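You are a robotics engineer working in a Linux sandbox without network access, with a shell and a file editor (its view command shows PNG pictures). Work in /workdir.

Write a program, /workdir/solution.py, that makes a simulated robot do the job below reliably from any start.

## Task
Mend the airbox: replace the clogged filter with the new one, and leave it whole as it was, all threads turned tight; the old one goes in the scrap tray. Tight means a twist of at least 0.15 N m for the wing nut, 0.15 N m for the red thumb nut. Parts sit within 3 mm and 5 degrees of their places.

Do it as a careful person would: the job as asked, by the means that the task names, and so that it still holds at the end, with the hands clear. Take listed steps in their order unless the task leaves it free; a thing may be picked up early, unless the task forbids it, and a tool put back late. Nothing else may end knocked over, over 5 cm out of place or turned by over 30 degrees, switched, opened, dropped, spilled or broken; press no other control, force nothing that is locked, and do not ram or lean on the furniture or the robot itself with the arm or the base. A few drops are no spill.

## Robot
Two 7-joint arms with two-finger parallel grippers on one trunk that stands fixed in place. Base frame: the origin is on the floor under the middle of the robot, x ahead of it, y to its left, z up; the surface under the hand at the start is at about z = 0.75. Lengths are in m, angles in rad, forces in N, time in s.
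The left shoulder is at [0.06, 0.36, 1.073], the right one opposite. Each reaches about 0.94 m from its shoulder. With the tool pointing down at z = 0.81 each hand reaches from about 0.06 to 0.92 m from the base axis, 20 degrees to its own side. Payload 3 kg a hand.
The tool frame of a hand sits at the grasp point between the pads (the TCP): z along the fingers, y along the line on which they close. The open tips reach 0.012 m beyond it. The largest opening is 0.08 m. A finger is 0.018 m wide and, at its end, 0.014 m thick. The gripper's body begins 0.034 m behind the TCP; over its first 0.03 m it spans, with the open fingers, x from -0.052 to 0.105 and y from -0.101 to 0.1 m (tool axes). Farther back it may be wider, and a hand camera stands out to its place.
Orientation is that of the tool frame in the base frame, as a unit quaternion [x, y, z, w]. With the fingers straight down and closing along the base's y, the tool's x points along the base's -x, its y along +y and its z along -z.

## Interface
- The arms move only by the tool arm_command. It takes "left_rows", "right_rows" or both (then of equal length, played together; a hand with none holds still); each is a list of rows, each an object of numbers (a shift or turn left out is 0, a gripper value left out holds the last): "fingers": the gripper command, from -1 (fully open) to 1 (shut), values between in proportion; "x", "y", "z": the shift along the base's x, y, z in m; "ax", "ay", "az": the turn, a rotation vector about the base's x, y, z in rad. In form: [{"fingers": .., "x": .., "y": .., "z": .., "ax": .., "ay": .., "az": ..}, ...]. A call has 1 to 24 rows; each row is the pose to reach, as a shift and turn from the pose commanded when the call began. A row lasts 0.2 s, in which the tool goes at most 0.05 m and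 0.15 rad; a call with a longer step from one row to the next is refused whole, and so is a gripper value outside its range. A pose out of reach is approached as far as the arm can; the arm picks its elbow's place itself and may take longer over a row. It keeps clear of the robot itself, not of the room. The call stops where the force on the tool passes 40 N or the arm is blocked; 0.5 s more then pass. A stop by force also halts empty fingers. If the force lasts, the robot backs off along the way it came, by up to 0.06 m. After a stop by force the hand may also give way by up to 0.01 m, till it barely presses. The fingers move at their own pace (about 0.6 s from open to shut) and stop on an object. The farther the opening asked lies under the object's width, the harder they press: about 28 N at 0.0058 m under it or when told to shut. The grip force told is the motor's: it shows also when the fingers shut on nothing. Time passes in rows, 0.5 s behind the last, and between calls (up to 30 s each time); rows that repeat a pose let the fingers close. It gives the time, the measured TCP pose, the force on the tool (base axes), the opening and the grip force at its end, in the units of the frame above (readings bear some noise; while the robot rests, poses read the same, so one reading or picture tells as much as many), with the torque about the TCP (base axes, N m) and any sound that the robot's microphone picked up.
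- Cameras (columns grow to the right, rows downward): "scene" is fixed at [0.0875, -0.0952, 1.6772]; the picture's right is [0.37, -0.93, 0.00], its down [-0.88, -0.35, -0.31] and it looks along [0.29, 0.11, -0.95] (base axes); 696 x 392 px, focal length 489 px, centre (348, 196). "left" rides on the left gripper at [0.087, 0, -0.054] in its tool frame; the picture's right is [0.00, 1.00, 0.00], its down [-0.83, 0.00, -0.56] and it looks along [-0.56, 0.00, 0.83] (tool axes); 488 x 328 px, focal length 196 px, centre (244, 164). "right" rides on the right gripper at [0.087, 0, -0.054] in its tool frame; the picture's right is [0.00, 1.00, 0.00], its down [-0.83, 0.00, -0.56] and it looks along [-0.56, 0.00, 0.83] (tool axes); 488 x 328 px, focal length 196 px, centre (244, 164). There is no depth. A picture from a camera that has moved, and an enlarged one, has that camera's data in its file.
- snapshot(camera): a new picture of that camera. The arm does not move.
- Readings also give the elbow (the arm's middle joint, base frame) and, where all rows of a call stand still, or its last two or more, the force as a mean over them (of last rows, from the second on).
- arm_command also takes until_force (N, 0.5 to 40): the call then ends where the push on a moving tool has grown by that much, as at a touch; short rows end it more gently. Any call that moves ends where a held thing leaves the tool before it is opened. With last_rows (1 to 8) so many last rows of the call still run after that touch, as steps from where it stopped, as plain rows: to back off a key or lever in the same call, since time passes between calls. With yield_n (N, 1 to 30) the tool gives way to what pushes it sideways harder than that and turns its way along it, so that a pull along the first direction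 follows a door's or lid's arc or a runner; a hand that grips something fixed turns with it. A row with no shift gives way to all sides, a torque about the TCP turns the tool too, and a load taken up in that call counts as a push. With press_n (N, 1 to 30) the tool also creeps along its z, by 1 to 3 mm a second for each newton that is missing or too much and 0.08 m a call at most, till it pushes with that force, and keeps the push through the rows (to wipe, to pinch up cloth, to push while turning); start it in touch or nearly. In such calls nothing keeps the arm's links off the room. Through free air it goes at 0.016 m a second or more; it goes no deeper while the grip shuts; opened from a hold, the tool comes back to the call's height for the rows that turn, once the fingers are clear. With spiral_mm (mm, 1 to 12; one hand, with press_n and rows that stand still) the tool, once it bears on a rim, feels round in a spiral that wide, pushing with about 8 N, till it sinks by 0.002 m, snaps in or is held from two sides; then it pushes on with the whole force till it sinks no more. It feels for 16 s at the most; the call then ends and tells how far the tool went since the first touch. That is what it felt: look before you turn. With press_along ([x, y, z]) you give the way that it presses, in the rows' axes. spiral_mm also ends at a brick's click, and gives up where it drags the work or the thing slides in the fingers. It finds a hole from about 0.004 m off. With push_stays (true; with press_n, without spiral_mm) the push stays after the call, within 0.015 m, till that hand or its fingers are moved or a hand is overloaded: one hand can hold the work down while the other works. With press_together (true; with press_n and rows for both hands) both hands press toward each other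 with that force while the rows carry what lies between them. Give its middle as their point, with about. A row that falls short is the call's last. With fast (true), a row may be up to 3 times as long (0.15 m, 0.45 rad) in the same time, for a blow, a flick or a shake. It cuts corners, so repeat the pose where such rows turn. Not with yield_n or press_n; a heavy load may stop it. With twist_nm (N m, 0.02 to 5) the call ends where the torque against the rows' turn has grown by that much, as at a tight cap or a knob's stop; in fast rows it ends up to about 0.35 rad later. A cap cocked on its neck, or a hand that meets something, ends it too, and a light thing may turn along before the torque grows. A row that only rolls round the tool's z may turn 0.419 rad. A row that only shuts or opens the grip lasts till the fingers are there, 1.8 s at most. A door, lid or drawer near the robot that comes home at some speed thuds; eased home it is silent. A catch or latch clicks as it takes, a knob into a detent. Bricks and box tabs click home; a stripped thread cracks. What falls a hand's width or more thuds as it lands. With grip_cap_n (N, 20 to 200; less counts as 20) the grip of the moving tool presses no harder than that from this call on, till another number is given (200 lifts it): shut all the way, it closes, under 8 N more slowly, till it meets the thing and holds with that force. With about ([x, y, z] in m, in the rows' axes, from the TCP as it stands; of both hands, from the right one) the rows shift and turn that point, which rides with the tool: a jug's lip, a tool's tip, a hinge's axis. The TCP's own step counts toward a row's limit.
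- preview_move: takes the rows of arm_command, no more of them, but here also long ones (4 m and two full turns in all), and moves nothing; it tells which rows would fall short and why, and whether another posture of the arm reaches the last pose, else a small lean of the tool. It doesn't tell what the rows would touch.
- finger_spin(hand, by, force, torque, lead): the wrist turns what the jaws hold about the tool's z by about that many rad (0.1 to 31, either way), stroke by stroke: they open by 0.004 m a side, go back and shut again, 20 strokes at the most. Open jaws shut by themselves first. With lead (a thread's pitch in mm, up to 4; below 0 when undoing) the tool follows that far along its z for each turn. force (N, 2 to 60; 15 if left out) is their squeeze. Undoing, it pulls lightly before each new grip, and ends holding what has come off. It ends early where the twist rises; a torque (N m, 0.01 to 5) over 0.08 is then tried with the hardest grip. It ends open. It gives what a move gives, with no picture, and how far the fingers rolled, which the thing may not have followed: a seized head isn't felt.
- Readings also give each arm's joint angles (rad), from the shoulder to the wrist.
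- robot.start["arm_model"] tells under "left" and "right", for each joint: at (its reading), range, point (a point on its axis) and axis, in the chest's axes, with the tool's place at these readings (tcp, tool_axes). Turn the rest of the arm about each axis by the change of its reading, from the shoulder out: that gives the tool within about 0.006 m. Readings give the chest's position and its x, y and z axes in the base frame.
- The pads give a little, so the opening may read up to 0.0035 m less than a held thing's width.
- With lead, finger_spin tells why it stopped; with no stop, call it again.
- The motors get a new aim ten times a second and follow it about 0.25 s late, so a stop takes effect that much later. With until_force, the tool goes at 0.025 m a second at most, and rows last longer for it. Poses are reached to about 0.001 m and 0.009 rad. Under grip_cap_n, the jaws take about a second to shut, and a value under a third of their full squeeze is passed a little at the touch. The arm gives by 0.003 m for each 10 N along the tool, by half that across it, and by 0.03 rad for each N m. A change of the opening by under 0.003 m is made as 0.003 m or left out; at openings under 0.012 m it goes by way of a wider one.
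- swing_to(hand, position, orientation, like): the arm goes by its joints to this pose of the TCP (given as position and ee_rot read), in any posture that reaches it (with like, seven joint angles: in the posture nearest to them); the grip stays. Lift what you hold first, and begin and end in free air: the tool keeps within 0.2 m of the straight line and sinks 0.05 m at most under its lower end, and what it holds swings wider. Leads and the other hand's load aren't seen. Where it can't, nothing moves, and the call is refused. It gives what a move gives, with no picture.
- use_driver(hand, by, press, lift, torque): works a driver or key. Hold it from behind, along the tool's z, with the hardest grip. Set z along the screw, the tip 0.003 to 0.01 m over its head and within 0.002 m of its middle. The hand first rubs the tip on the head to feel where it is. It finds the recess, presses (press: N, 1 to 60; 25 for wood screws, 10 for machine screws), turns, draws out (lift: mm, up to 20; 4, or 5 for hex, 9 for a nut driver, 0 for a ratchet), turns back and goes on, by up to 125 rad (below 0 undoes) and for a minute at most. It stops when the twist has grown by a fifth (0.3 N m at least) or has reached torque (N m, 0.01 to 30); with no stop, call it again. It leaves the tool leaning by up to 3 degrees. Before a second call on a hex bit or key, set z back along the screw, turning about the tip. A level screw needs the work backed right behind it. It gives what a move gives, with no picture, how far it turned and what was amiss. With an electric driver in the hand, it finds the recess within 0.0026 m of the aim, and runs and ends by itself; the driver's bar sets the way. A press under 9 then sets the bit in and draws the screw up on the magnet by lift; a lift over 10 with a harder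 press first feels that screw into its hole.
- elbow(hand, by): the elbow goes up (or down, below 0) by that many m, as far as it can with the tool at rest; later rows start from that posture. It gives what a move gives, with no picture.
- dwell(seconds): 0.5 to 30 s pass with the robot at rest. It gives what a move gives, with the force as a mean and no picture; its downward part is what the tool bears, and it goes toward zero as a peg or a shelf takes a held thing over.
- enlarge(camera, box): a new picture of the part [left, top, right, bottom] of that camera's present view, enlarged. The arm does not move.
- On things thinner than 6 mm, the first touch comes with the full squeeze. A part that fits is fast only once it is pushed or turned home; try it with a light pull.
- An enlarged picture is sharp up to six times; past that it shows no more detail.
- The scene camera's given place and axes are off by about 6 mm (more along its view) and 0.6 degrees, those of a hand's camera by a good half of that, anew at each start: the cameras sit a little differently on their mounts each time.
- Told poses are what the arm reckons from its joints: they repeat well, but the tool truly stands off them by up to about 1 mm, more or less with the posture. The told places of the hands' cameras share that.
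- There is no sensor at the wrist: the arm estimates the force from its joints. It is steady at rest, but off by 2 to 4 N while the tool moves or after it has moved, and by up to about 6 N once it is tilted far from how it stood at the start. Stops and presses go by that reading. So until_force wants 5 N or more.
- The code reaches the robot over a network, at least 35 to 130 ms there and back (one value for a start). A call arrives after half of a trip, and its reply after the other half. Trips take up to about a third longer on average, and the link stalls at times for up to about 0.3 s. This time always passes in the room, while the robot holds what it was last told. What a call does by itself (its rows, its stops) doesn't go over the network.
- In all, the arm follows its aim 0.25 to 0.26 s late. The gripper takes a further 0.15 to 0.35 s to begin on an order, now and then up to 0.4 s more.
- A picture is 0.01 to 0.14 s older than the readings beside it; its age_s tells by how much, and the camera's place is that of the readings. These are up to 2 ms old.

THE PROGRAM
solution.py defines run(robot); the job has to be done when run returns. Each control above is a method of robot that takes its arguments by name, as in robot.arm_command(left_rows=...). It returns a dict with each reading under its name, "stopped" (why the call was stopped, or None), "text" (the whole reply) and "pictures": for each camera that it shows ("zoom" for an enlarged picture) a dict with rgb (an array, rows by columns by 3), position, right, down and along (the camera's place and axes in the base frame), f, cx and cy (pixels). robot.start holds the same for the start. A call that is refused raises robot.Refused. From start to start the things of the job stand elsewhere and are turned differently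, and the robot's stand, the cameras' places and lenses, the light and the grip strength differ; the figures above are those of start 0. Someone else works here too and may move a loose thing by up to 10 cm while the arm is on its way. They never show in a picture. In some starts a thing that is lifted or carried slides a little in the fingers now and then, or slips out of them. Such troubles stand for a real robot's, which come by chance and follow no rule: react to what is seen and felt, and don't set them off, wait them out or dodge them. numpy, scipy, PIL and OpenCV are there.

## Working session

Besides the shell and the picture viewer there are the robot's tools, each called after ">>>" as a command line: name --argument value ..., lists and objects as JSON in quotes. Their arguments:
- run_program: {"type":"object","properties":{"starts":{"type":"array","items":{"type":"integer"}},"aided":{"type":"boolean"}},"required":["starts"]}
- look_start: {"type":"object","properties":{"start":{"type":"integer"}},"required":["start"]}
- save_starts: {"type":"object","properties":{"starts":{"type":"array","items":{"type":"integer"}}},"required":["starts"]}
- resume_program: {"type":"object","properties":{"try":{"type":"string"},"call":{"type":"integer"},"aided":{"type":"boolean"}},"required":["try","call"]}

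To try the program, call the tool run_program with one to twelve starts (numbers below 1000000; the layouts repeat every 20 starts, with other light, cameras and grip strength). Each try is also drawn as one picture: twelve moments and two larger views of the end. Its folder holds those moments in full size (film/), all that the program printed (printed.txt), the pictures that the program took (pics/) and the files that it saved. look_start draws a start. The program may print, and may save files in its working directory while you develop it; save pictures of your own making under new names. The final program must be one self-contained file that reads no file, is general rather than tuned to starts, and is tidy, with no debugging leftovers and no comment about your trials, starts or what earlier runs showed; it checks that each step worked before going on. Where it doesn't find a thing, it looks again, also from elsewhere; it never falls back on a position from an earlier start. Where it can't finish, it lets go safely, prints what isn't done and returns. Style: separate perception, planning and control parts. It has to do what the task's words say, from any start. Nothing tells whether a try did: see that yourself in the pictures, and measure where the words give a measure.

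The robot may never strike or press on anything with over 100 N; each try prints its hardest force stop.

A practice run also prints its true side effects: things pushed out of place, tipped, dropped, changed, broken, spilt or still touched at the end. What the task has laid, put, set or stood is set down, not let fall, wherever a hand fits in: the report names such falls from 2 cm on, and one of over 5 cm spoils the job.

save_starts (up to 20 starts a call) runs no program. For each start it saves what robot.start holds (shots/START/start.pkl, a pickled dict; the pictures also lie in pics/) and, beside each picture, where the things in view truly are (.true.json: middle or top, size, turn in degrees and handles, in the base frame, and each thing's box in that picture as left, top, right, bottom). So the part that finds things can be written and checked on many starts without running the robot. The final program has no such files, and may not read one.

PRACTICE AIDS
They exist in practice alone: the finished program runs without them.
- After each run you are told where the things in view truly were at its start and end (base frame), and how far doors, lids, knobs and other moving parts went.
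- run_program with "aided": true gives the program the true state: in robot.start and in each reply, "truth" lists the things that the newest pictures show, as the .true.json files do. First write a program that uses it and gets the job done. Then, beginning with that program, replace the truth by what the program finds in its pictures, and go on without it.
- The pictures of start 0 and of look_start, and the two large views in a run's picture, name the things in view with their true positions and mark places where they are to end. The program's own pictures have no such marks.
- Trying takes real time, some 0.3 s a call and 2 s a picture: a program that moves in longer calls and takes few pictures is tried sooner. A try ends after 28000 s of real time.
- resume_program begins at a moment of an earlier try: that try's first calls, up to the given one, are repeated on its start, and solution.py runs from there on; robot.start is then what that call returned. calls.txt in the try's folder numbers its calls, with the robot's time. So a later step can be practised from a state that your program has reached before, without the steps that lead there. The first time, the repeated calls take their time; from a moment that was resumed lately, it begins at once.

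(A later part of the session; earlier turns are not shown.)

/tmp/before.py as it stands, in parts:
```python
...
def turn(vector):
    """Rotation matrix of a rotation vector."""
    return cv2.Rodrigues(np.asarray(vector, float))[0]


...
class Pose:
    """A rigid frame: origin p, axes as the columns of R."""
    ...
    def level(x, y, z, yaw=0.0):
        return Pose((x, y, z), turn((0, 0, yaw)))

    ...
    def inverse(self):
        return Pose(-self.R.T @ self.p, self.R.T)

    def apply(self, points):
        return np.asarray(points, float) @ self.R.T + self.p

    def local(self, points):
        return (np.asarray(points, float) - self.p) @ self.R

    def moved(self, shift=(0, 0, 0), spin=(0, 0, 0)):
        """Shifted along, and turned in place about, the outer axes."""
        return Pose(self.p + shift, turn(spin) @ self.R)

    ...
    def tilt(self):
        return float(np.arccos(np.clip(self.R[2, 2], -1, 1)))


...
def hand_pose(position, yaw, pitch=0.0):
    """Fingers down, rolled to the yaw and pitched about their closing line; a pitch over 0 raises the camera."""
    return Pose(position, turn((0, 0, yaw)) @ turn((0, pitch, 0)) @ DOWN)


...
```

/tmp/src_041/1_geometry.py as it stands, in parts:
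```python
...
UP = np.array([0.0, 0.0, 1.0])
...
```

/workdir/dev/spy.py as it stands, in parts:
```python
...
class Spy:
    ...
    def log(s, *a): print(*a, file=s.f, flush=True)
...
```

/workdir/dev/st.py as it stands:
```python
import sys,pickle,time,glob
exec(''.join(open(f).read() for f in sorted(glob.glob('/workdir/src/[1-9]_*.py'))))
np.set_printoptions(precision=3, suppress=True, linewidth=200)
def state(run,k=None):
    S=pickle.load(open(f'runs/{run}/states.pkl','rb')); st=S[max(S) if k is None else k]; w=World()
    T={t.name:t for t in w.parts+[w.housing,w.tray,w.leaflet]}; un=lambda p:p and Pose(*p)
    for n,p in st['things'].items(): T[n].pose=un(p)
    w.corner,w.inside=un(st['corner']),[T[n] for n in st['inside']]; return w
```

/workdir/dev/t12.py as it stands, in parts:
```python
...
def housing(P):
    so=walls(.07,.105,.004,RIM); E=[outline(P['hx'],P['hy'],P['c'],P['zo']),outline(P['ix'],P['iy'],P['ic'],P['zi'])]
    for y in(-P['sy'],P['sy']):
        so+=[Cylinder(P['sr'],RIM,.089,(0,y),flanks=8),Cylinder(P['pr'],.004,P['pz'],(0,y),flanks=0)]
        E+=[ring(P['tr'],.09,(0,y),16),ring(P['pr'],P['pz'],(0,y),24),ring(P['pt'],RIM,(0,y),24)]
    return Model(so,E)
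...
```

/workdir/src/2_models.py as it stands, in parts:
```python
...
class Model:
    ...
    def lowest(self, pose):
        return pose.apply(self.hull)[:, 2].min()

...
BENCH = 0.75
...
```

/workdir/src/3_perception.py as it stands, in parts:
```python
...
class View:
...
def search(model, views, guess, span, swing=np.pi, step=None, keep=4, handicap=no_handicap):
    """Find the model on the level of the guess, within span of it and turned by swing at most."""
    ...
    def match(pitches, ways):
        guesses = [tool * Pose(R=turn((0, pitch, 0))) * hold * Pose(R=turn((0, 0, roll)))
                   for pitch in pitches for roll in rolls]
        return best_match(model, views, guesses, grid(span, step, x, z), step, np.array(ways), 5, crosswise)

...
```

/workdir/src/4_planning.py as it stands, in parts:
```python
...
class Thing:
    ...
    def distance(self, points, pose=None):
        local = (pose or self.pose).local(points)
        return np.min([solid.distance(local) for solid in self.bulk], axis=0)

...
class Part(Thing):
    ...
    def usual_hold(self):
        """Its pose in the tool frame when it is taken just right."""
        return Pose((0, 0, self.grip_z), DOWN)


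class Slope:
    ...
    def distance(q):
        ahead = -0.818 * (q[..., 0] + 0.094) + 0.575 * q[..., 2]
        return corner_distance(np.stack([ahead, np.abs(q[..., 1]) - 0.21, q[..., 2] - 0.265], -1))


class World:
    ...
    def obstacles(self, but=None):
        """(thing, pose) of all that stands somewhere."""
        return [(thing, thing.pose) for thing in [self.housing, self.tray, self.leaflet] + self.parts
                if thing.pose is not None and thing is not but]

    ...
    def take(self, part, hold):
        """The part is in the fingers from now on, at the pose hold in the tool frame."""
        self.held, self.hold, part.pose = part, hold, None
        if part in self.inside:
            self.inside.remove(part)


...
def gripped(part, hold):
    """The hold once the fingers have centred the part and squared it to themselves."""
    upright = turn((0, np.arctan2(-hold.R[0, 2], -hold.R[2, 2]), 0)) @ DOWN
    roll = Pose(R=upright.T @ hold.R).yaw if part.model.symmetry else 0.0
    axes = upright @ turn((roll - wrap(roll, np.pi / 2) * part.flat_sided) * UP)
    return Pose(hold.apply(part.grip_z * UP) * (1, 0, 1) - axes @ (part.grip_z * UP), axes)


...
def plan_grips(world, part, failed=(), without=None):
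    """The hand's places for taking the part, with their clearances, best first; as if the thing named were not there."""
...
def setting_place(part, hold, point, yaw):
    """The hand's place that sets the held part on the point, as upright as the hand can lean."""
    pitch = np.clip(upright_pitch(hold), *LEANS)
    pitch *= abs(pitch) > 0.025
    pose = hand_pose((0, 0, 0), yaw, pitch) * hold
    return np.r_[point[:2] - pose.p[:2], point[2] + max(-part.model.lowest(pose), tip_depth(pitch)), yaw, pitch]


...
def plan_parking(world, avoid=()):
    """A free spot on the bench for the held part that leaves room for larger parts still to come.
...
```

View /tmp/a.png

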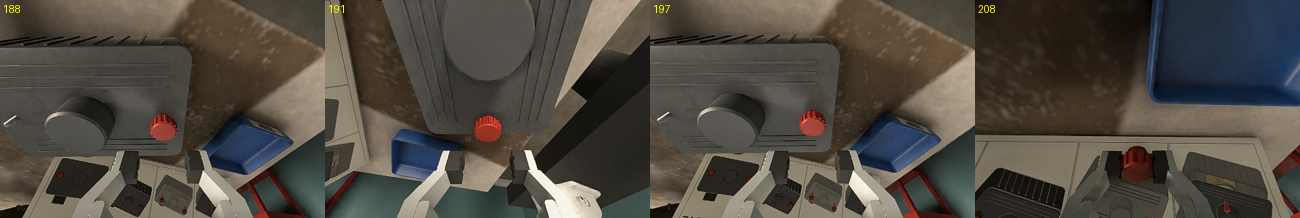

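View /tmp/b.png

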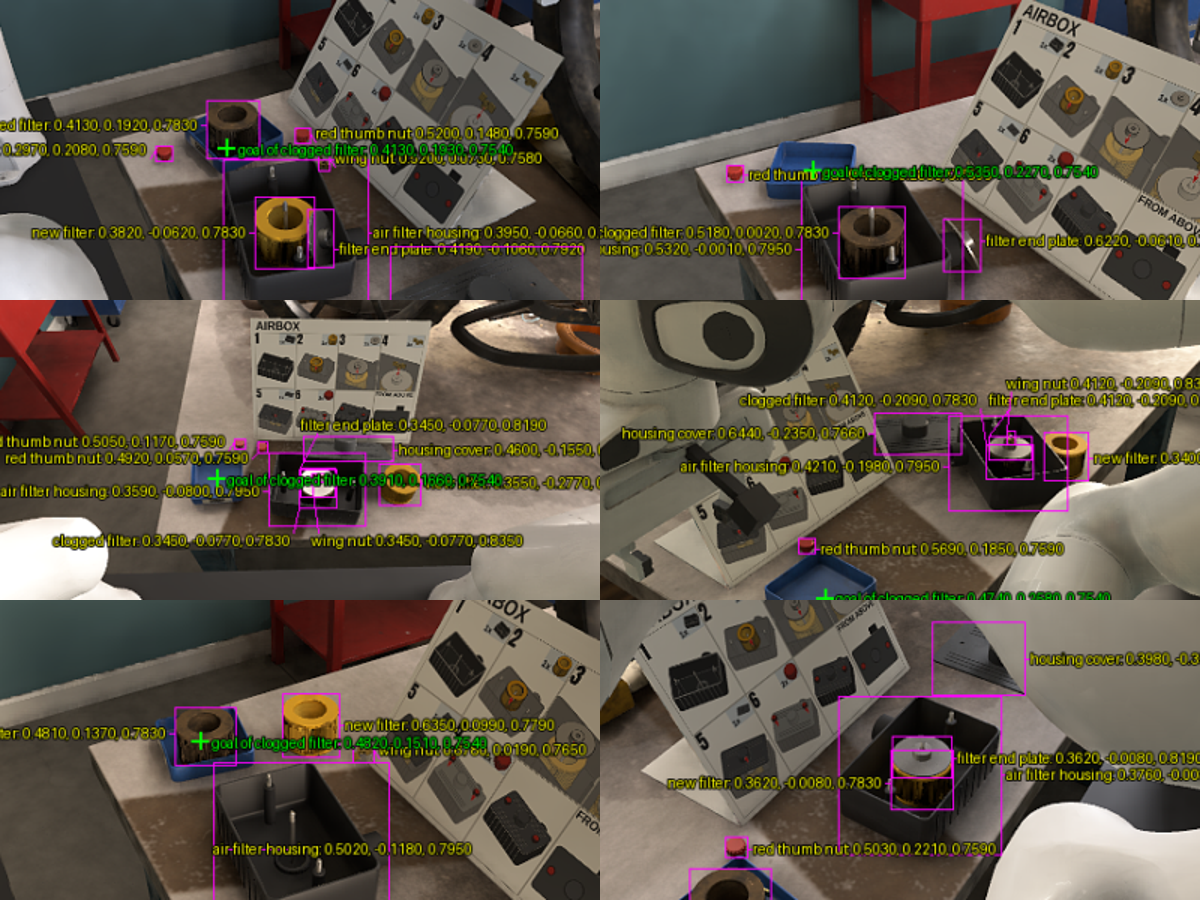

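```bash
cd /workdir; for f in 040_start101 040_start111 049_start111 028_start52; do echo $f; grep -B4 '^SLIPPED' runs/$f/log.txt | grep -v "'hand'" | cut -c1-210 | sed 's/ Mz[-0-9.]*//'; done; grep -v '^  c' runs/049_start111/log.txt | sed -n '/^SLIPPED/,$p' | grep -v '^hold\|^clues' | cut -c1-170 | head -40
```

```text
040_start101
  c165 t302 n1  p[0.3797, -0.0643, 0.8836] y-0.24 F[0.0, 0.1, -2.2] w0.0539 g37.3 q0.0,-0.0  
  c166 t304 n7  p[0.4729, -0.168, 0.8838] y0.66 F[-0.4, 0.5, -1.1] w0.0539 g37.1 q0.1,-0.1  
  c167 t305 n7  p[0.5461, -0.251, 0.8838] y1.39 F[0.8, 0.4, -0.5] w0.0295 g0.1 q0.2,-0.2 STOP row 6 : held thing left tool; commanded pose is now measured 
  c168 t307 n0 {'seconds': 1.5} p[0.5461, -0.251, 0.8838] y1.39 F[0.6, 0.1, -0.7] w0.0 g27.5 q0.2,-0.2  
SLIPPED c169 cover [ 0.55 -0.25  0.88] T([0.528, -0.227, 0.794], -22.0, 14) H([0.395, -0.068], -104.0)
040_start111
  c247 t475 n4  p[0.4688, 0.0524, 0.8686] y0.06 F[0.4, 0.0, -0.2] w0.0253 g37.5 q0.4,-0.2  
  c248 t476 n1  p[0.4682, 0.0534, 0.8804] y0.06 F[0.4, -0.8, -1.4] w0.0253 g36.6 q0.4,-0.2  
  c249 t478 n8  p[0.4555, -0.0434, 0.8809] y0.05 F[0.7, -0.3, 0.8] w0.0 g24.8 q0.2,-0.3 STOP row 4 : held thing left tool; commanded pose is now measured 
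  c250 t480 n0 {'seconds': 1.5} p[0.4555, -0.0437, 0.8809] y0.05 F[-0.1, 0.6, 0.6] w0.0 g25.5 q0.2,-0.3  
SLIPPED c251 end plate [ 0.46 -0.04  0.88] T([0.459, 0.008, 0.832], -90.0, 20) H([0.482, 0.054], -87.0)
049_start111
  c133 t267 n3  p[0.4676, 0.1311, 0.8704] y0.02 F[1.1, -0.8, -0.9] w0.0231 g37.5 q0.5,-0.1  
  c134 t270 n1  p[0.4674, 0.1309, 0.8829] y0.02 F[0.4, 1.3, 0.7] w0.0231 g36.9 q0.5,-0.1  
  c135 t272 n9  p[0.4832, -0.1102, 0.8824] y0.27 F[0.5, -0.4, 1.6] w0.0 g27.4 q0.2,-0.1 STOP row 9 : held thing left tool; commanded pose is now measured thud
  c136 t274 n0 {'seconds': 1.5} p[0.4833, -0.1102, 0.8823] y0.27 F[0.6, -0.4, 1.5] w0.0 g27.7 q0.2,-0.1  
SLIPPED c137 left thumb nut [ 0.48 -0.11  0.88] T([0.446, -0.125, 0.761], 104.0, 83) H([0.482, 0.052], -89.0)
--
  c358 t570 n1  p[0.3672, 0.1699, 0.765] y2.44 F[-0.4, 0.7, -0.2] w0.018 g36.9 q0.7,0.0  
  c359 t572 n3  p[0.3597, 0.1765, 0.788] y2.44 F[-0.2, 0.0, -0.9] w0.018 g37.1 q0.7,0.1  
  c360 t576 n3  p[0.3599, 0.176, 0.8589] y2.44 F[-1.3, 0.2, -0.6] w0.0 g28.6 q0.5,0.1 STOP row 3 : held thing left tool; commanded pose is now measured 
  c361 t578 n0 {'seconds': 1.5} p[0.3599, 0.176, 0.8587] y2.44 F[-1.3, 0.2, -1.5] w0.0 g28.5 q0.6,0.1  thud, thud, thud, thud
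SLIPPED c362 left thumb nut [0.36 0.18 0.86] T([0.53, -0.323, 0.759], -129.0, 0) H([0.482, 0.052], -89.0)
028_start52
  c159 t293 n3  p[0.4897, -0.0738, 0.8718] y-0.59 F[-0.3, 1.3, -3.2] w0.054 g42.9 q0.2,0.1  
  c160 t294 n1  p[0.4899, -0.0739, 0.8832] y-0.59 F[-1.3, 0.8, -1.5] w0.054 g43.4 q0.2,0.1  
  c161 t296 n11  p[0.5825, -0.2043, 0.8833] y0.29 F[-0.7, 0.1, -0.6] w0.0 g32.0 q0.3,0.1 STOP row 8 : held thing left tool; commanded pose is now measured 
  c162 t298 n0 {'seconds': 1.5} p[0.5825, -0.2042, 0.8833] y0.29 F[-1.1, 0.0, -0.8] w0.0 g32.0 q0.3,0.1  
SLIPPED c163 cover [ 0.58 -0.2   0.88] T([0.594, -0.164, 0.805], -111.0, 26) H([0.501, -0.082], -124.0)
SLIPPED c137 left thumb nut [ 0.48 -0.11  0.88] T([0.446, -0.125, 0.761], 104.0, 83) H([0.482, 0.052], -89.0)
HUNT c139 left thumb nut
examined c150 left thumb nut at[0.4549, -0.1232, 0.7608] yaw-167.8 err[ 0.11 -0.1   0.22] tyaw194.0 tilt83 1.5196 [0.4456, -0.1254, 0.7601] 0.7379
grip c153 left thumb nut [0.446, -0.125, 0.764, 1.745, -0.2]
down c172 left thumb nut -0.0026 [0.605, 0.098, 0.763, 0.0, 0.46] 0.0023
examined c183 left thumb nut at[0.6059, 0.0847, 0.7571] yaw90.3 err[ 0.12 -0.31  0.32] tyaw137.0 tilt62 1.0825 [0.607, 0.0938, 0.7593] 0.7370
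grip c188 left thumb nut [0.606, 0.093, 0.764, 3.316, -0.2]
down c215 left thumb nut -0.0013 [0.636, 0.113, 0.764, -0.0, 0.166] 0.0049
examined c226 left thumb nut at[0.6396, 0.1239, 0.761] yaw-87.1 err[ 0.06 -0.08  0.47] tyaw-86.0 tilt83 1.5138 [0.6389, 0.1143, 0.7634] 0.7378
grip c228 left thumb nut [0.64, 0.115, 0.763, -0.698, 0.0]
down c242 left thumb nut 0.0040 [0.501, -0.352, 0.764, 0.526, 0.046] 0.0048
examined c251 left thumb nut at[0.4885, -0.3443, 0.7595] yaw-18.9 err[ 0.91  0.77 -0.42] tyaw-16.0 tilt83 1.4470 [0.498, -0.3482, 0.7613] 0.7162
grip c254 left thumb nut [0.497, -0.347, 0.762, 0.698, 0.0]
down c266 left thumb nut 0.0007 [0.499, -0.352, 0.762, 0.52, 0.0] 0.0028
examined c275 left thumb nut at[0.4915, -0.3466, 0.7603] yaw-28.9 err[0.34 0.12 0.66] tyaw-29.0 tilt83 1.4224 [0.5001, -0.352, 0.7613] 0.7227
grip c277 left thumb nut [0.499, -0.351, 0.763, 0.698, 0.0]
down c288 left thumb nut -0.0036 [0.5, -0.352, 0.761, 0.524, 0.0] 0.0000
examined c297 left thumb nut at[0.5001, -0.3404, 0.7599] yaw-58.5 err[ 0.8  -0.01 -0.59] tyaw-57.0 tilt83 1.5121 [0.5058, -0.3481, 0.7587] 0.7114
grip c299 left thumb nut [0.505, -0.348, 0.762, 0.698, 0.0]
down c323 left thumb nut -0.0025 [0.364, 0.173, 0.765, 2.625, 0.878] 0.3189
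examined c349 left thumb nut at[0.3621, 0.1626, 0.7605] yaw58.1 err[0.88 0.19 0.13] tyaw56.0 tilt83 1.5026 [0.3673, 0.1702, 0.7619] 0.7363
grip c354 left thumb nut [0.367, 0.17, 0.765, 2.443, 0.4]
SLIPPED c362 left thumb nut [0.36 0.18 0.86] T([0.53, -0.323, 0.759], -129.0, 0) H([0.482, 0.052], -89.0)
HUNT c364 left thumb nut
TROUBLE c408 Traceback (most recent call last):
  File "solution.py", line 2088, in carry
    if deliver():
       ~~~~~~~^^
  File "solution.py", line 1867, in park
    return self.set_down(*spot, tolerance=0.004 + 0.007 * (len(tried) + self.in_doubt))
           ~~~~~~~~~~~~~^^^^^^^^^^^^^^^^^^^^^^^^^^^^^^^^^^^^^^^^^^^^^^^^^^^^^^^^^^^^^^^
  File "solution.py", line 1962, in set_down
    self.pilot.travel(raised(setting_place(part, world.hold, point, yaw), HOVER))
    ~~~~~~~~~~~~~~~~~^^^^^^^^^^^^^^^^^^^^^^^^^^^^^^^^^^^^^^^^^^^^^^^^^^^^^^^^^^^^
  File "solution.py", line 1524, in travel
    self.travel_to_any([goal])
    ~~~~~~~~~~~~~~~~~~^^^^^^^^
  File "solution.py", line 1519, in travel_to_any
    if self.try_travel(goal):
       ~~~~~~~~~~~~~~~^^^^^^
```

```bash
cd /workdir; python3 - <<'E'
import glob,re,collections,numpy as np
S=collections.defaultdict(list)
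for f in glob.glob('runs/0[34]*_start*/log.txt'):
    if int(f[5:8])<33: continue
    for l in open(f):
        if l.startswith('examined'):
            name=re.match(r'examined c\d+ (.*?) at',l)[1].replace('left ','').replace('right ','')
            m=re.search(r'err\[(.*?)\] tyaw\S+ tilt(\d+) ([\d.]+)',l); s=float(l.split()[-1])
            if not m: S[name,'none'].append(s); continue
            e=max(abs(float(x)) for x in m[1].split()); dt=abs(float(m[3])*57.3-int(m[2]))
            S[name,'good' if e<4 and dt<12 else 'near' if e<12 else 'far'].append(s)
for k in sorted(S):
    v=np.sort(S[k]); print(k,len(v), (v[:9] if k[1]=='good' else v[-9:]).round(2))
E
```

```text
('cover', 'far') 26 [0.32 0.32 0.34 0.34 0.34 0.34 0.36 0.37 0.42]
('cover', 'good') 13 [0.55 0.57 0.58 0.59 0.6  0.62 0.64 0.65 0.66]
('end plate', 'far') 39 [0.33 0.33 0.35 0.35 0.36 0.37 0.39 0.4  0.46]
('end plate', 'good') 12 [0.75 0.78 0.79 0.8  0.82 0.83 0.84 0.84 0.86]
('end plate', 'none') 7 [0.15 0.15 0.18 0.2  0.24 0.25 0.28]
('new filter', 'good') 2 [0.89 0.9 ]
('thumb nut', 'good') 22 [0.71 0.72 0.72 0.72 0.72 0.73 0.74 0.74 0.74]
('thumb nut', 'near') 6 [0.76 0.76 0.76 0.76 0.77 0.79]
('wing nut', 'far') 52 [0.34 0.34 0.34 0.35 0.35 0.37 0.38 0.46 0.6 ]
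('wing nut', 'good') 28 [0.54 0.57 0.57 0.6  0.6  0.61 0.62 0.62 0.63]
('wing nut', 'near') 5 [0.48 0.53 0.56 0.56 0.57]
('wing nut', 'none') 35 [0.23 0.25 0.28 0.29 0.31 0.34 0.35 0.51 0.53]
```

```bash
cd /workdir; grep -H '^examined c[0-9]* wing' runs/0[34]*_start*/log.txt | awk '$NF>0.44 && $NF<0.605' | sed 's#runs/##; s#/log.txt:examined##; s/wing nut//' | cut -c1-170 | tail -22; sed -n '/^examined c541/,$p' runs/049_start110/log.txt | grep -v '^  c' | cut -c1-200 | head -5; python3 - <<'E'
import sys; sys.path.insert(0,'/workdir/dev')
from st import *
w=state('049_start110'); print('leaflet local',w.leaflet.pose.local(w.wing_nut.pose.p),'housing local',w.housing.pose.local(w.wing_nut.pose.p), w.wing_nut.pose.p)
E
```

```text
049_start104 c326  at[0.4891, -0.2221, 0.7495] yaw60.2 err[-0.02 -0.49 -0.46] tyaw240.0 tilt0 0.0480 [0.4884, -0.2224, 0.7575] 0.5991
049_start104 c338  at[0.4894, -0.2223, 0.7492] yaw-119.8 err[ 0.19 -0.63 -0.77] tyaw240.0 tilt0 0.0417 [0.4878, -0.2215, 0.7571] 0.5987
049_start104 c354  at[0.4897, -0.222, 0.7491] yaw-119.8 err[ 0.44 -0.48 -0.87] tyaw240.0 tilt0 0.0677 [0.4891, -0.2224, 0.7562] 0.5682
049_start108 c741  at[0.5491, 0.1676, 0.7456] yaw16.2 err[ 2.94  2.55 -1.45] tyaw14.0 tilt121 0.1309 [0.5508, 0.1656, 0.7551] 0.4785
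049_start108 c1034  at[0.6838, 0.025, 0.7649] yaw-122.7 err[ 2.65 -0.59 -3.4 ] tyaw230.0 tilt116 1.9963 [0.6797, 0.0184, 0.7642] 0.5403
049_start108 c1052  at[0.6843, 0.0249, 0.763] yaw-126.2 err[ 1.49 -0.5  -1.82] tyaw230.0 tilt116 1.5541 [0.6796, 0.0184, 0.7642] 0.5623
049_start108 c1078  at[0.6741, 0.0099, 0.7617] yaw53.7 err[ 0.75 -2.62 -2.99] tyaw230.0 tilt116 1.5276 [0.6795, 0.0185, 0.764] 0.5328
049_start108 c1154  at[0.4882, -0.075, 0.8078] yaw-95.4 err[-188.79  -93.93   50.76] tyaw230.0 tilt116 0.1313 [0.5057, -0.0647, 0.8285] 0.4591
049_start108 c1154  at[0.485, -0.0748, 0.7997] yaw85.7 err[-192.55  -93.63   42.65] tyaw230.0 tilt116 0.0617 [0.4892, -0.0749, 0.8158] 0.5950
049_start108 c1315  at[0.6844, 0.0253, 0.7632] yaw-126.0 err[ 2.05 -0.34 -2.58] tyaw230.0 tilt116 1.6721 [0.6795, 0.0183, 0.7643] 0.5714
049_start108 c1331  at[0.6843, 0.0252, 0.7627] yaw-125.7 err[ 1.73 -0.35 -2.65] tyaw230.0 tilt116 1.6127 [0.6794, 0.0187, 0.7639] 0.5595
049_start110 c352  at[0.4229, -0.2247, 0.8172] yaw147.5 2.0183 [0.4133, -0.2385, 0.8166] 0.5120
049_start110 c352  at[0.4118, -0.2042, 0.8171] yaw-35.6 1.2910 [0.4168, -0.2208, 0.8138] 0.5308
049_start110 c509  at[0.4358, 0.2577, 0.7544] yaw93.2 err[ 0.03 -0.01  0.43] tyaw-84.0 tilt0 0.0455 [0.4349, 0.2591, 0.7617] 0.5665
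examined c541 wing nut at[0.436, 0.2577, 0.7542] yaw93.5 err[-0.24 -0.04  0.23] tyaw-84.0 tilt0 0.0441 [0.4349, 0.259, 0.7614] 0.6341
STEP c541 7
sight c548 new filter at[0.3926, -0.2025, 0.75] yaw-0.0 err[-0.39 -0.46  0.  ] tyaw245.0 tilt0 0.8655
grip c549 new filter [0.393, -0.202, 0.809, -1.047, 0.0]
sight c560 housing at[0.3621, -0.0076, 0.75] yaw-0.4 err[0.13 0.28 0.  ] tyaw0.0 tilt0 0.7436
leaflet local [-0.185  0.283  0.004] housing local [0.072 0.266 0.004] [0.436 0.258 0.754]
```

```bash
cd /workdir; cp -r src /tmp/src_049; cat > dev/right.py <<'E'
# kinematic benchmark of standing a fallen nut up: python3 dev/right.py seed n
import sys; sys.path.insert(0,'/workdir/dev')
from st import *
from collections import Counter
rng=np.random.default_rng(int(sys.argv[1])); res=Counter(); NEW='plan_righting' in globals(); t0=time.time()
runs=sorted(glob.glob('runs/040_start*'))+[d for d in sorted(glob.glob('runs/035_start*')) if int(d[14:])>=92]
for it in range(int(sys.argv[2])):
    d=runs[rng.integers(len(runs))][5:]; wing=rng.random()<0.4
    w=state(d,int(rng.choice([4,9]) if wing else rng.choice([1,2,11,12]))); n=w.wing_nut if wing else w.thumb_nuts[int(rng.integers(2))]
    if n in w.inside: w.inside.remove(n)
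    n.pose=None; rests=[r for r in n.model.rests if 0.5<r[0]<3]
    def lay(p,tilt,roll,head):
        R=turn(head*UP)@turn((0,tilt,0))@turn(roll*UP); q=Pose(np.r_[p[:2],0]-(R@n.model.middle)*(1,1,0),R); return q.moved((0,0,BENCH-n.model.lowest(q)))
    while True:
        p=w.housing.pose.apply((rng.uniform(-.14,.2),rng.uniform(-.3,.3),0.008)); x,y,_=w.corner.local(p)
        if x>0.01 and y<-0.01 and min(t.distance(p,q) for t,q in w.obstacles())>0.017: break
    r=rests[rng.integers(len(rests))]; n.pose=lay(p,r[0],r[1],rng.uniform(0,7)); out='stuck'; log=[]
    for move in range(1,9):
        g=plan_grips(w,n)
        if not g: out='nogrip' if move==1 else 'nogrip later'; break
        hand=hand_pose(g[0][0][:3],*g[0][0][3:]); true=hand.inverse()*n.pose
        square=abs(true.R[1,2])<0.45; w.take(n,gripped(n,true))
        if square: true=w.hold
        if NEW: s=plan_righting(w,())
        else:
            s=plan_parking(w)
            if s is None: w.hold=n.usual_hold(); s=plan_parking(w)
        if s is None: out='noroom'; break
        pl=setting_place(n,w.hold,*s); q=hand_pose(pl[:3],*pl[3:])*true; w.held=None; log.append((round(g[0][0][4],2),square,round(pl[4],2),round(q.tilt,2)))
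        if q.tilt<0.5:
            n.pose=Pose.level(*q.p[:2],BENCH,q.yaw); out=move if plan_grips(w,n) else 'nogrip upright'; break
        r=min([r for r in rests if r[1]==0],key=lambda r:abs(r[0]-q.tilt-0.15)); n.pose=lay(q.apply(n.model.middle)+rng.normal(0,.004,3),r[0],0,np.arctan2(q.R[1,2],q.R[0,2])+rng.normal(0,.3))
    res['wing' if wing else 'thumb',out]+=1
    if out=='stuck' and len(sys.argv)>3: print(d,n.name,[tuple(map(float,l)) for l in log])
for k in ('thumb','wing'): print(k,sorted([(str(b),c) for (a,b),c in res.items() if a==k]))
print('%.0f s'%(time.time()-t0))
E
(python3 dev/right.py 1 60 > /tmp/r1.txt & python3 dev/right.py 2 60 > /tmp/r2.txt; wait); cat /tmp/r1.txt /tmp/r2.txt
```

```text
thumb [('1', 9), ('2', 5), ('3', 4), ('4', 6), ('5', 1), ('7', 1), ('8', 1), ('nogrip', 2), ('stuck', 9)]
wing [('1', 1), ('2', 3), ('3', 4), ('4', 2), ('nogrip', 2), ('stuck', 10)]
338 s
thumb [('1', 13), ('2', 7), ('3', 4), ('4', 2), ('5', 2), ('6', 1), ('8', 1), ('nogrip', 1), ('stuck', 3)]
wing [('1', 2), ('2', 3), ('3', 2), ('5', 2), ('6', 1), ('7', 1), ('nogrip', 2), ('stuck', 13)]
277 s
```

```bash
cd /workdir && wc -l src/*.py && cat src/1_geometry.py src/2_models.py
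```

```text
    77 src/1_geometry.py
   234 src/2_models.py
   428 src/3_perception.py
   537 src/4_planning.py
   249 src/5_control.py
   859 src/6_job.py
  2384 total
from contextlib import suppress
from functools import partial
from itertools import product

import cv2
import numpy as np
from scipy.spatial import cKDTree
from scipy.spatial.transform import Rotation

# ----------------------------------------------------------------------------
# Geometry
# ----------------------------------------------------------------------------


def turn(vector):
    """Rotation matrix of a rotation vector."""
    return cv2.Rodrigues(np.asarray(vector, float))[0]


def turn_vector(matrix):
    return Rotation.from_matrix(matrix).as_rotvec()


def wrap(angle, period=2 * np.pi):
    return (angle + period / 2) % period - period / 2


class Pose:
    """A rigid frame: origin p, axes as the columns of R."""

    def __init__(self, p=(0, 0, 0), R=None):
        self.p = np.array(p, float)
        self.R = np.eye(3) if R is None else np.array(R, float)

    @staticmethod
    def level(x, y, z, yaw=0.0):
        return Pose((x, y, z), turn((0, 0, yaw)))

    def __mul__(self, other):
        return Pose(self.p + self.R @ other.p, self.R @ other.R)

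    def inverse(self):
        return Pose(-self.R.T @ self.p, self.R.T)

    def apply(self, points):
        return np.asarray(points, float) @ self.R.T + self.p

    def local(self, points):
        return (np.asarray(points, float) - self.p) @ self.R

    def moved(self, shift=(0, 0, 0), spin=(0, 0, 0)):
        """Shifted along, and turned in place about, the outer axes."""
        return Pose(self.p + shift, turn(spin) @ self.R)

    @property
    def yaw(self):
        """Heading of the y axis, 0 along the outer y."""
        return float(np.arctan2(-self.R[0, 1], self.R[1, 1]))

    @property
    def tilt(self):
        return float(np.arccos(np.clip(self.R[2, 2], -1, 1)))


DOWN = np.diag([-1.0, 1.0, -1.0])
UP = np.array([0.0, 0.0, 1.0])


def hand_pose(position, yaw, pitch=0.0):
    """Fingers down, rolled to the yaw and pitched about their closing line; a pitch over 0 raises the camera."""
    return Pose(position, turn((0, 0, yaw)) @ turn((0, pitch, 0)) @ DOWN)


def pitch_of(hand):
    return float(np.arctan2(hand.R[2, 0], -hand.R[2, 2]))


# ----------------------------------------------------------------------------
# Part models: solids, and the edges that they show in a picture
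# ----------------------------------------------------------------------------


def ring(radius, z, centre=(0, 0), count=48):
    """Points and tangents of a level circle."""
    a = (np.arange(count) + 0.5) * 2 * np.pi / count
    points = np.c_[centre[0] + radius * np.cos(a), centre[1] + radius * np.sin(a), np.full(count, z)]
    return points, np.c_[-np.sin(a), np.cos(a), np.zeros(count)]


def line(a, b, count=10):
    a, b = np.array(a, float), np.array(b, float)
    share = (np.arange(count) + 0.5) / count
    return a + share[:, None] * (b - a), np.tile((b - a) / np.linalg.norm(b - a), (count, 1))


def joined(edges):
    return np.vstack([e[0] for e in edges]), np.vstack([e[1] for e in edges])


def outline(half_x, half_y, corner, z, count=30):
    """Points and tangents of a level rectangle with round corners."""
    x, y = half_x - corner, half_y - corner
    edges = [line((s * half_x, -y, z), (s * half_x, y, z), count) for s in (-1, 1)]
    edges += [line((-x, s * half_y, z), (x, s * half_y, z), count) for s in (-1, 1)]
    points, tangents = ring(corner, z, count=16)
    points[:, :2] += np.sign(points[:, :2]) * (x, y)
    return joined(edges + [(points, tangents)])


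def corner_distance(beyond):
    """Distance from a solid, given how far a point lies beyond each of its faces."""
    return np.linalg.norm(np.maximum(beyond, 0), axis=-1) + np.minimum(beyond.max(-1), 0)


class Cylinder:
    def __init__(self, radius, low, high, centre=(0, 0), bore=0.0, flanks=0):
        self.radius, self.low, self.high, self.bore = radius, low, high, bore
        self.centre, self.flank_count = np.array(centre, float), flanks
        self.hull = np.vstack([ring(radius, z, centre, 16)[0] for z in (low, high)])

    def contains(self, q, grow):
        r = np.hypot(q[..., 0] - self.centre[0], q[..., 1] - self.centre[1])
        inside = (r < self.radius + grow) & (q[..., 2] > self.low - grow) & (q[..., 2] < self.high + grow)
        return inside & (r >= self.bore - grow) if self.bore else inside

    def distance(self, q):
        out = np.hypot(q[..., 0] - self.centre[0], q[..., 1] - self.centre[1]) - self.radius
        return corner_distance(np.stack([out, np.maximum(q[..., 2] - self.high, self.low - q[..., 2])], -1))

    def flanks(self, eye):
        """The two straight lines of the outline as seen from the eye."""
        d = eye[:2] - self.centre
        if not self.flank_count or np.hypot(*d) < 1.5 * self.radius:
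            return []
        spread = np.arccos(self.radius / np.hypot(*d))
        feet = [self.centre + self.radius * np.array([np.cos(a), np.sin(a)])
                for a in np.arctan2(d[1], d[0]) + np.array([-spread, spread])]
        return [line((*f, self.low), (*f, self.high), self.flank_count) for f in feet]


class Box:
    def __init__(self, low, high):
        self.low, self.high = np.minimum(low, high), np.maximum(low, high)
        self.hull = np.array(list(product(*zip(self.low, self.high))))

    def contains(self, q, grow):
        return ((q > self.low - grow) & (q < self.high + grow)).all(-1)

    def distance(self, q):
        return corner_distance(np.maximum(self.low - q, q - self.high))

    def flanks(self, eye):
        return []


class Model:
    """A thing in its own frame, with the origin in the middle of its underside.

    symmetry is the least turn that leaves it alike (None if it is round);
    tint names its colour, which shows at the paint points;
    rests are the ways in which it may lie after a fall: (tilt, roll about its own axis, headings to try);
    marks are further lines that tell it from other things, and make up its detailed model.
    """

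    def __init__(self, solids, edges, symmetry=None, tint=None, paint=None, rests=(), marks=()):
        self.solids, self.edges, self.rests = solids, joined(edges), rests
        self.detailed = Model(solids, [*edges, *marks], symmetry, tint, paint, rests) if marks else self
        self.symmetry, self.tint, self.paint = symmetry, tint, paint
        self.hull = np.vstack([solid.hull for solid in solids] or [self.edges[0]])
        self.height = self.hull[:, 2].max()
        self.radius = np.hypot(self.hull[:, 0], self.hull[:, 1]).max()
        self.middle = self.height / 2 * UP

    def lowest(self, pose):
        return pose.apply(self.hull)[:, 2].min()

    def lying_at(self, point, rests):
        """Poses with the middle at the point, for each of the rests."""
        attitudes = [turn(2 * np.pi * k / count * UP) @ turn((0, tilt, 0)) @ turn(roll * UP)
                     for tilt, roll, count in rests for k in range(count)]
        return [Pose(point - axes @ self.middle, axes) for axes in attitudes]

    def hides(self, pose, points, eye, grow):
        """Which of the points this thing, at that pose, hides from the eye."""
        points, eye = pose.local(points), pose.local(eye)
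        way = eye - points
        length = np.linalg.norm(way, axis=1, keepdims=True)
        steps = np.r_[np.arange(0.0008, 0.02, 0.0008), np.arange(0.02, 0.2, 0.0025)]
        q = points[:, None] + (way / length)[:, None] * np.minimum(steps, length)[..., None]
        hidden = np.zeros(len(points), bool)
        for solid in self.solids:
            hidden |= solid.contains(q, grow).any(1)
        return hidden

    def near_sight(self, pose, point, radius, eye):
        """Could this thing, at that pose, hide any of the ball round the point?"""
        way = eye - point
        share = np.clip((pose.p - point) @ way / (way @ way), 0, 1)
        return np.linalg.norm(point + share * way - pose.p) < radius + np.linalg.norm(self.hull, axis=1).max()

    def facing_edges(self, pose, eye):
        """The edge points and tangents (own frame) that the thing does not hide itself."""
        flanks = [f for solid in self.solids for f in solid.flanks(pose.local(eye))]
        points, tangents = joined([self.edges] + flanks)
        keep = ~self.hides(pose, pose.apply(points), eye, -0.0003)
        return points[keep], tangents[keep]

    def seen_edges(self, pose, view):
        """Those of the facing edges that the view shows."""
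        points, tangents = self.facing_edges(pose, view.pose.p)
        keep = view.shows(pose.apply(points))
        for other, where in view.blockers:
            if (other.detailed is not self.detailed and keep.any()
                    and other.near_sight(where, pose.p, self.radius + self.height, view.pose.p)):
                keep[keep] = ~other.hides(where, pose.apply(points[keep]), view.pose.p, 0.0004)
        return points[keep], tangents[keep]


def fingers_model(opening):
    """Both fingers in the tool frame, as blocks that step outward toward the hand."""
    blocks = [(0.0, 0.015, -0.007, 0.0125), (0.003, 0.021, -0.013, -0.002),
              (0.006, 0.027, -0.022, -0.008), (0.003, 0.029, -0.045, -0.02)]
    solids = [Box((-0.0095, side * (opening / 2 + inner), back), (0.0095, side * (opening / 2 + outer), front))
              for side in (-1, 1) for inner, outer, back, front in blocks]
    return Model(solids, [ring(0.001, 0)])


BENCH = 0.75
RIM = 0.07
STUD_Y = 0.08
SIDE_STUD_TOP = 0.086
MIDDLE_STUD_TOP = 0.09


def walls(half_x, half_y, thickness, height):
    return [Box((s * half_x, -half_y + 0.01, 0), (s * (half_x - thickness), half_y - 0.01, height)) for s in (-1, 1)] + \
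           [Box((-half_x + 0.01, s * half_y, 0), (half_x - 0.01, s * (half_y - thickness), height)) for s in (-1, 1)]


def cover_model():
    solids = [Box((-0.067, -0.102, 0), (0.067, 0.102, 0.004)), Cylinder(0.027, 0.004, 0.03, flanks=8),
              Cylinder(0.025, 0.004, 0.032)]
    knob = [ring(0.027, 0.004), ring(0.027, 0.03), ring(0.025, 0.032)]
    ribs = [line((s * x, -0.083, 0.0045), (s * x, 0.083, 0.0045), 20) for s in (-1, 1) for x in (0.036, 0.046, 0.056)]
    holes = [ring(0.0037, 0.004, (0, y), 12) for y in (-STUD_Y, STUD_Y)]
    rests = [(0, 0, 72)] + [(tilt, roll, 48) for tilt in (0.2, 0.45) for roll in (0, np.pi / 2)]
    return Model(solids, [outline(0.07, 0.1048, 0.013, 0.004), *knob], symmetry=np.pi, rests=rests,
                 marks=ribs + holes + 2 * knob)


def housing_model():
    solids = walls(0.07, 0.105, 0.004, RIM)
    edges = [outline(0.07, 0.105, 0.013, RIM, 16), outline(0.066, 0.101, 0.009, RIM, 16)]
    for centre in ((0, -STUD_Y), (0, STUD_Y)):
        solids += [Cylinder(0.003, 0.068, SIDE_STUD_TOP - 0.001, centre, flanks=12), Cylinder(0.0075, 0.004, 0.067, centre)]
        edges += [ring(0.002, SIDE_STUD_TOP, centre, 16), ring(0.0065, 0.068, centre, 20), ring(0.0075, 0.067, centre, 20)]
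    return Model(solids, edges, symmetry=np.pi)


def stud_model():
    """The free end of a stud, with the origin on its tip."""
    return Model([Cylinder(0.003, -0.011, -0.001, flanks=14)], [ring(0.002, 0, count=24)])


def thumb_nut_model():
    solids = [Cylinder(0.012, 0.006, 0.017, flanks=8), Cylinder(0.011, 0.006, 0.018), Cylinder(0.008, 0, 0.006, flanks=5)]
    edges = [ring(0.011, 0.018), ring(0.012, 0.017), ring(0.012, 0.006), ring(0.008, 0, count=32)]
    paint = np.vstack([ring(0.01, z, count=10)[0] for z in (0.008, 0.017)])
    rests = [(0, 0, 1), (np.pi / 2, 0, 24), (1.08, 0, 24), (np.pi, 0, 1)]
    return Model(solids, edges, tint="red", paint=paint, rests=rests)


def wing_nut_model():
    solids = [Cylinder(0.0065, 0.0003, 0.0075, bore=0.0032, flanks=5)]
    edges = [ring(0.0065, 0.0075, count=24), ring(0.0032, 0.007, count=16), ring(0.0065, 0.0003, count=24)]
    for side in (-1, 1):
        solids.append(Box((-0.00075, side * 0.0056, 0.0029), (0.00075, side * 0.0169, 0.016)))
        for x in (-0.00075, 0.00075):
            corners = [(x, side * y, z) for y, z in ((0.0056, 0.0029), (0.0169, 0.0029), (0.0169, 0.016), (0.0056, 0.016))]
            edges += [line(a, b, 8) for a, b in zip(corners, corners[1:] + corners[:1])]
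    paint = np.array([(0, side * y, z) for side in (-1, 1) for y in (0.008, 0.014) for z in (0.006, 0.012)])
    rests = [(0, 0, 24), (2.16, 0, 24)] + [(np.pi / 2, roll, 24) for roll in (-0.38, 0, 0.38)]
    return Model(solids, edges, symmetry=np.pi, tint="brass", paint=paint, rests=rests)


def plate_model():
    solids = [Cylinder(0.0402, 0, 0.0026), Cylinder(0.0131, 0.003, 0.0146, flanks=5), Cylinder(0.0126, 0.003, 0.015)]
    edges = [ring(0.0402, 0.0026, count=72), ring(0.0131, 0.0026, count=32), ring(0.0131, 0.0146, count=32),
             ring(0.0126, 0.015, count=32), ring(0.004, 0.015, count=16)]
    return Model(solids, edges, rests=[(0, 0, 1), (0.2, 0, 8), (0.4, 0, 12), (0.6, 0, 16)])


def filter_model(tint=None):
    edges = [ring(0.0411, 0.058), ring(0.025, 0.058), ring(0.0411, 0.0545), ring(0.0411, 0)]
    return Model([Cylinder(0.0411, 0, 0.058, bore=0.025, flanks=8)], edges, tint=tint,
                 paint=ring(0.033, 0.058, count=16)[0], rests=[(0, 0, 1), (0.25, 0, 8), (np.pi / 2, 0, 36)])


def tray_model():
    paint = np.array([(x, y, 0.02) for x in np.linspace(-0.05, 0.05, 4) for y in np.linspace(-0.05, 0.05, 4)])
    return Model(walls(0.0625, 0.0625, 0.003, 0.03), [outline(0.0625, 0.0625, 0.008, 0.03, 16)],
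                 symmetry=np.pi / 2, tint="blue", paint=paint)


def leaflet_model():
    foot, top, side = np.array([-0.094, 0, 0]), np.array([0.092, 0, 0.265]), np.array([0, 0.21, 0])
    edges = [line(foot - side, foot + side, 40)]
    edges += [line(foot + s * side, (foot + top) / 2 + s * side, 20) for s in (-1, 1)]
    return Model([], edges, symmetry=2 * np.pi)
```

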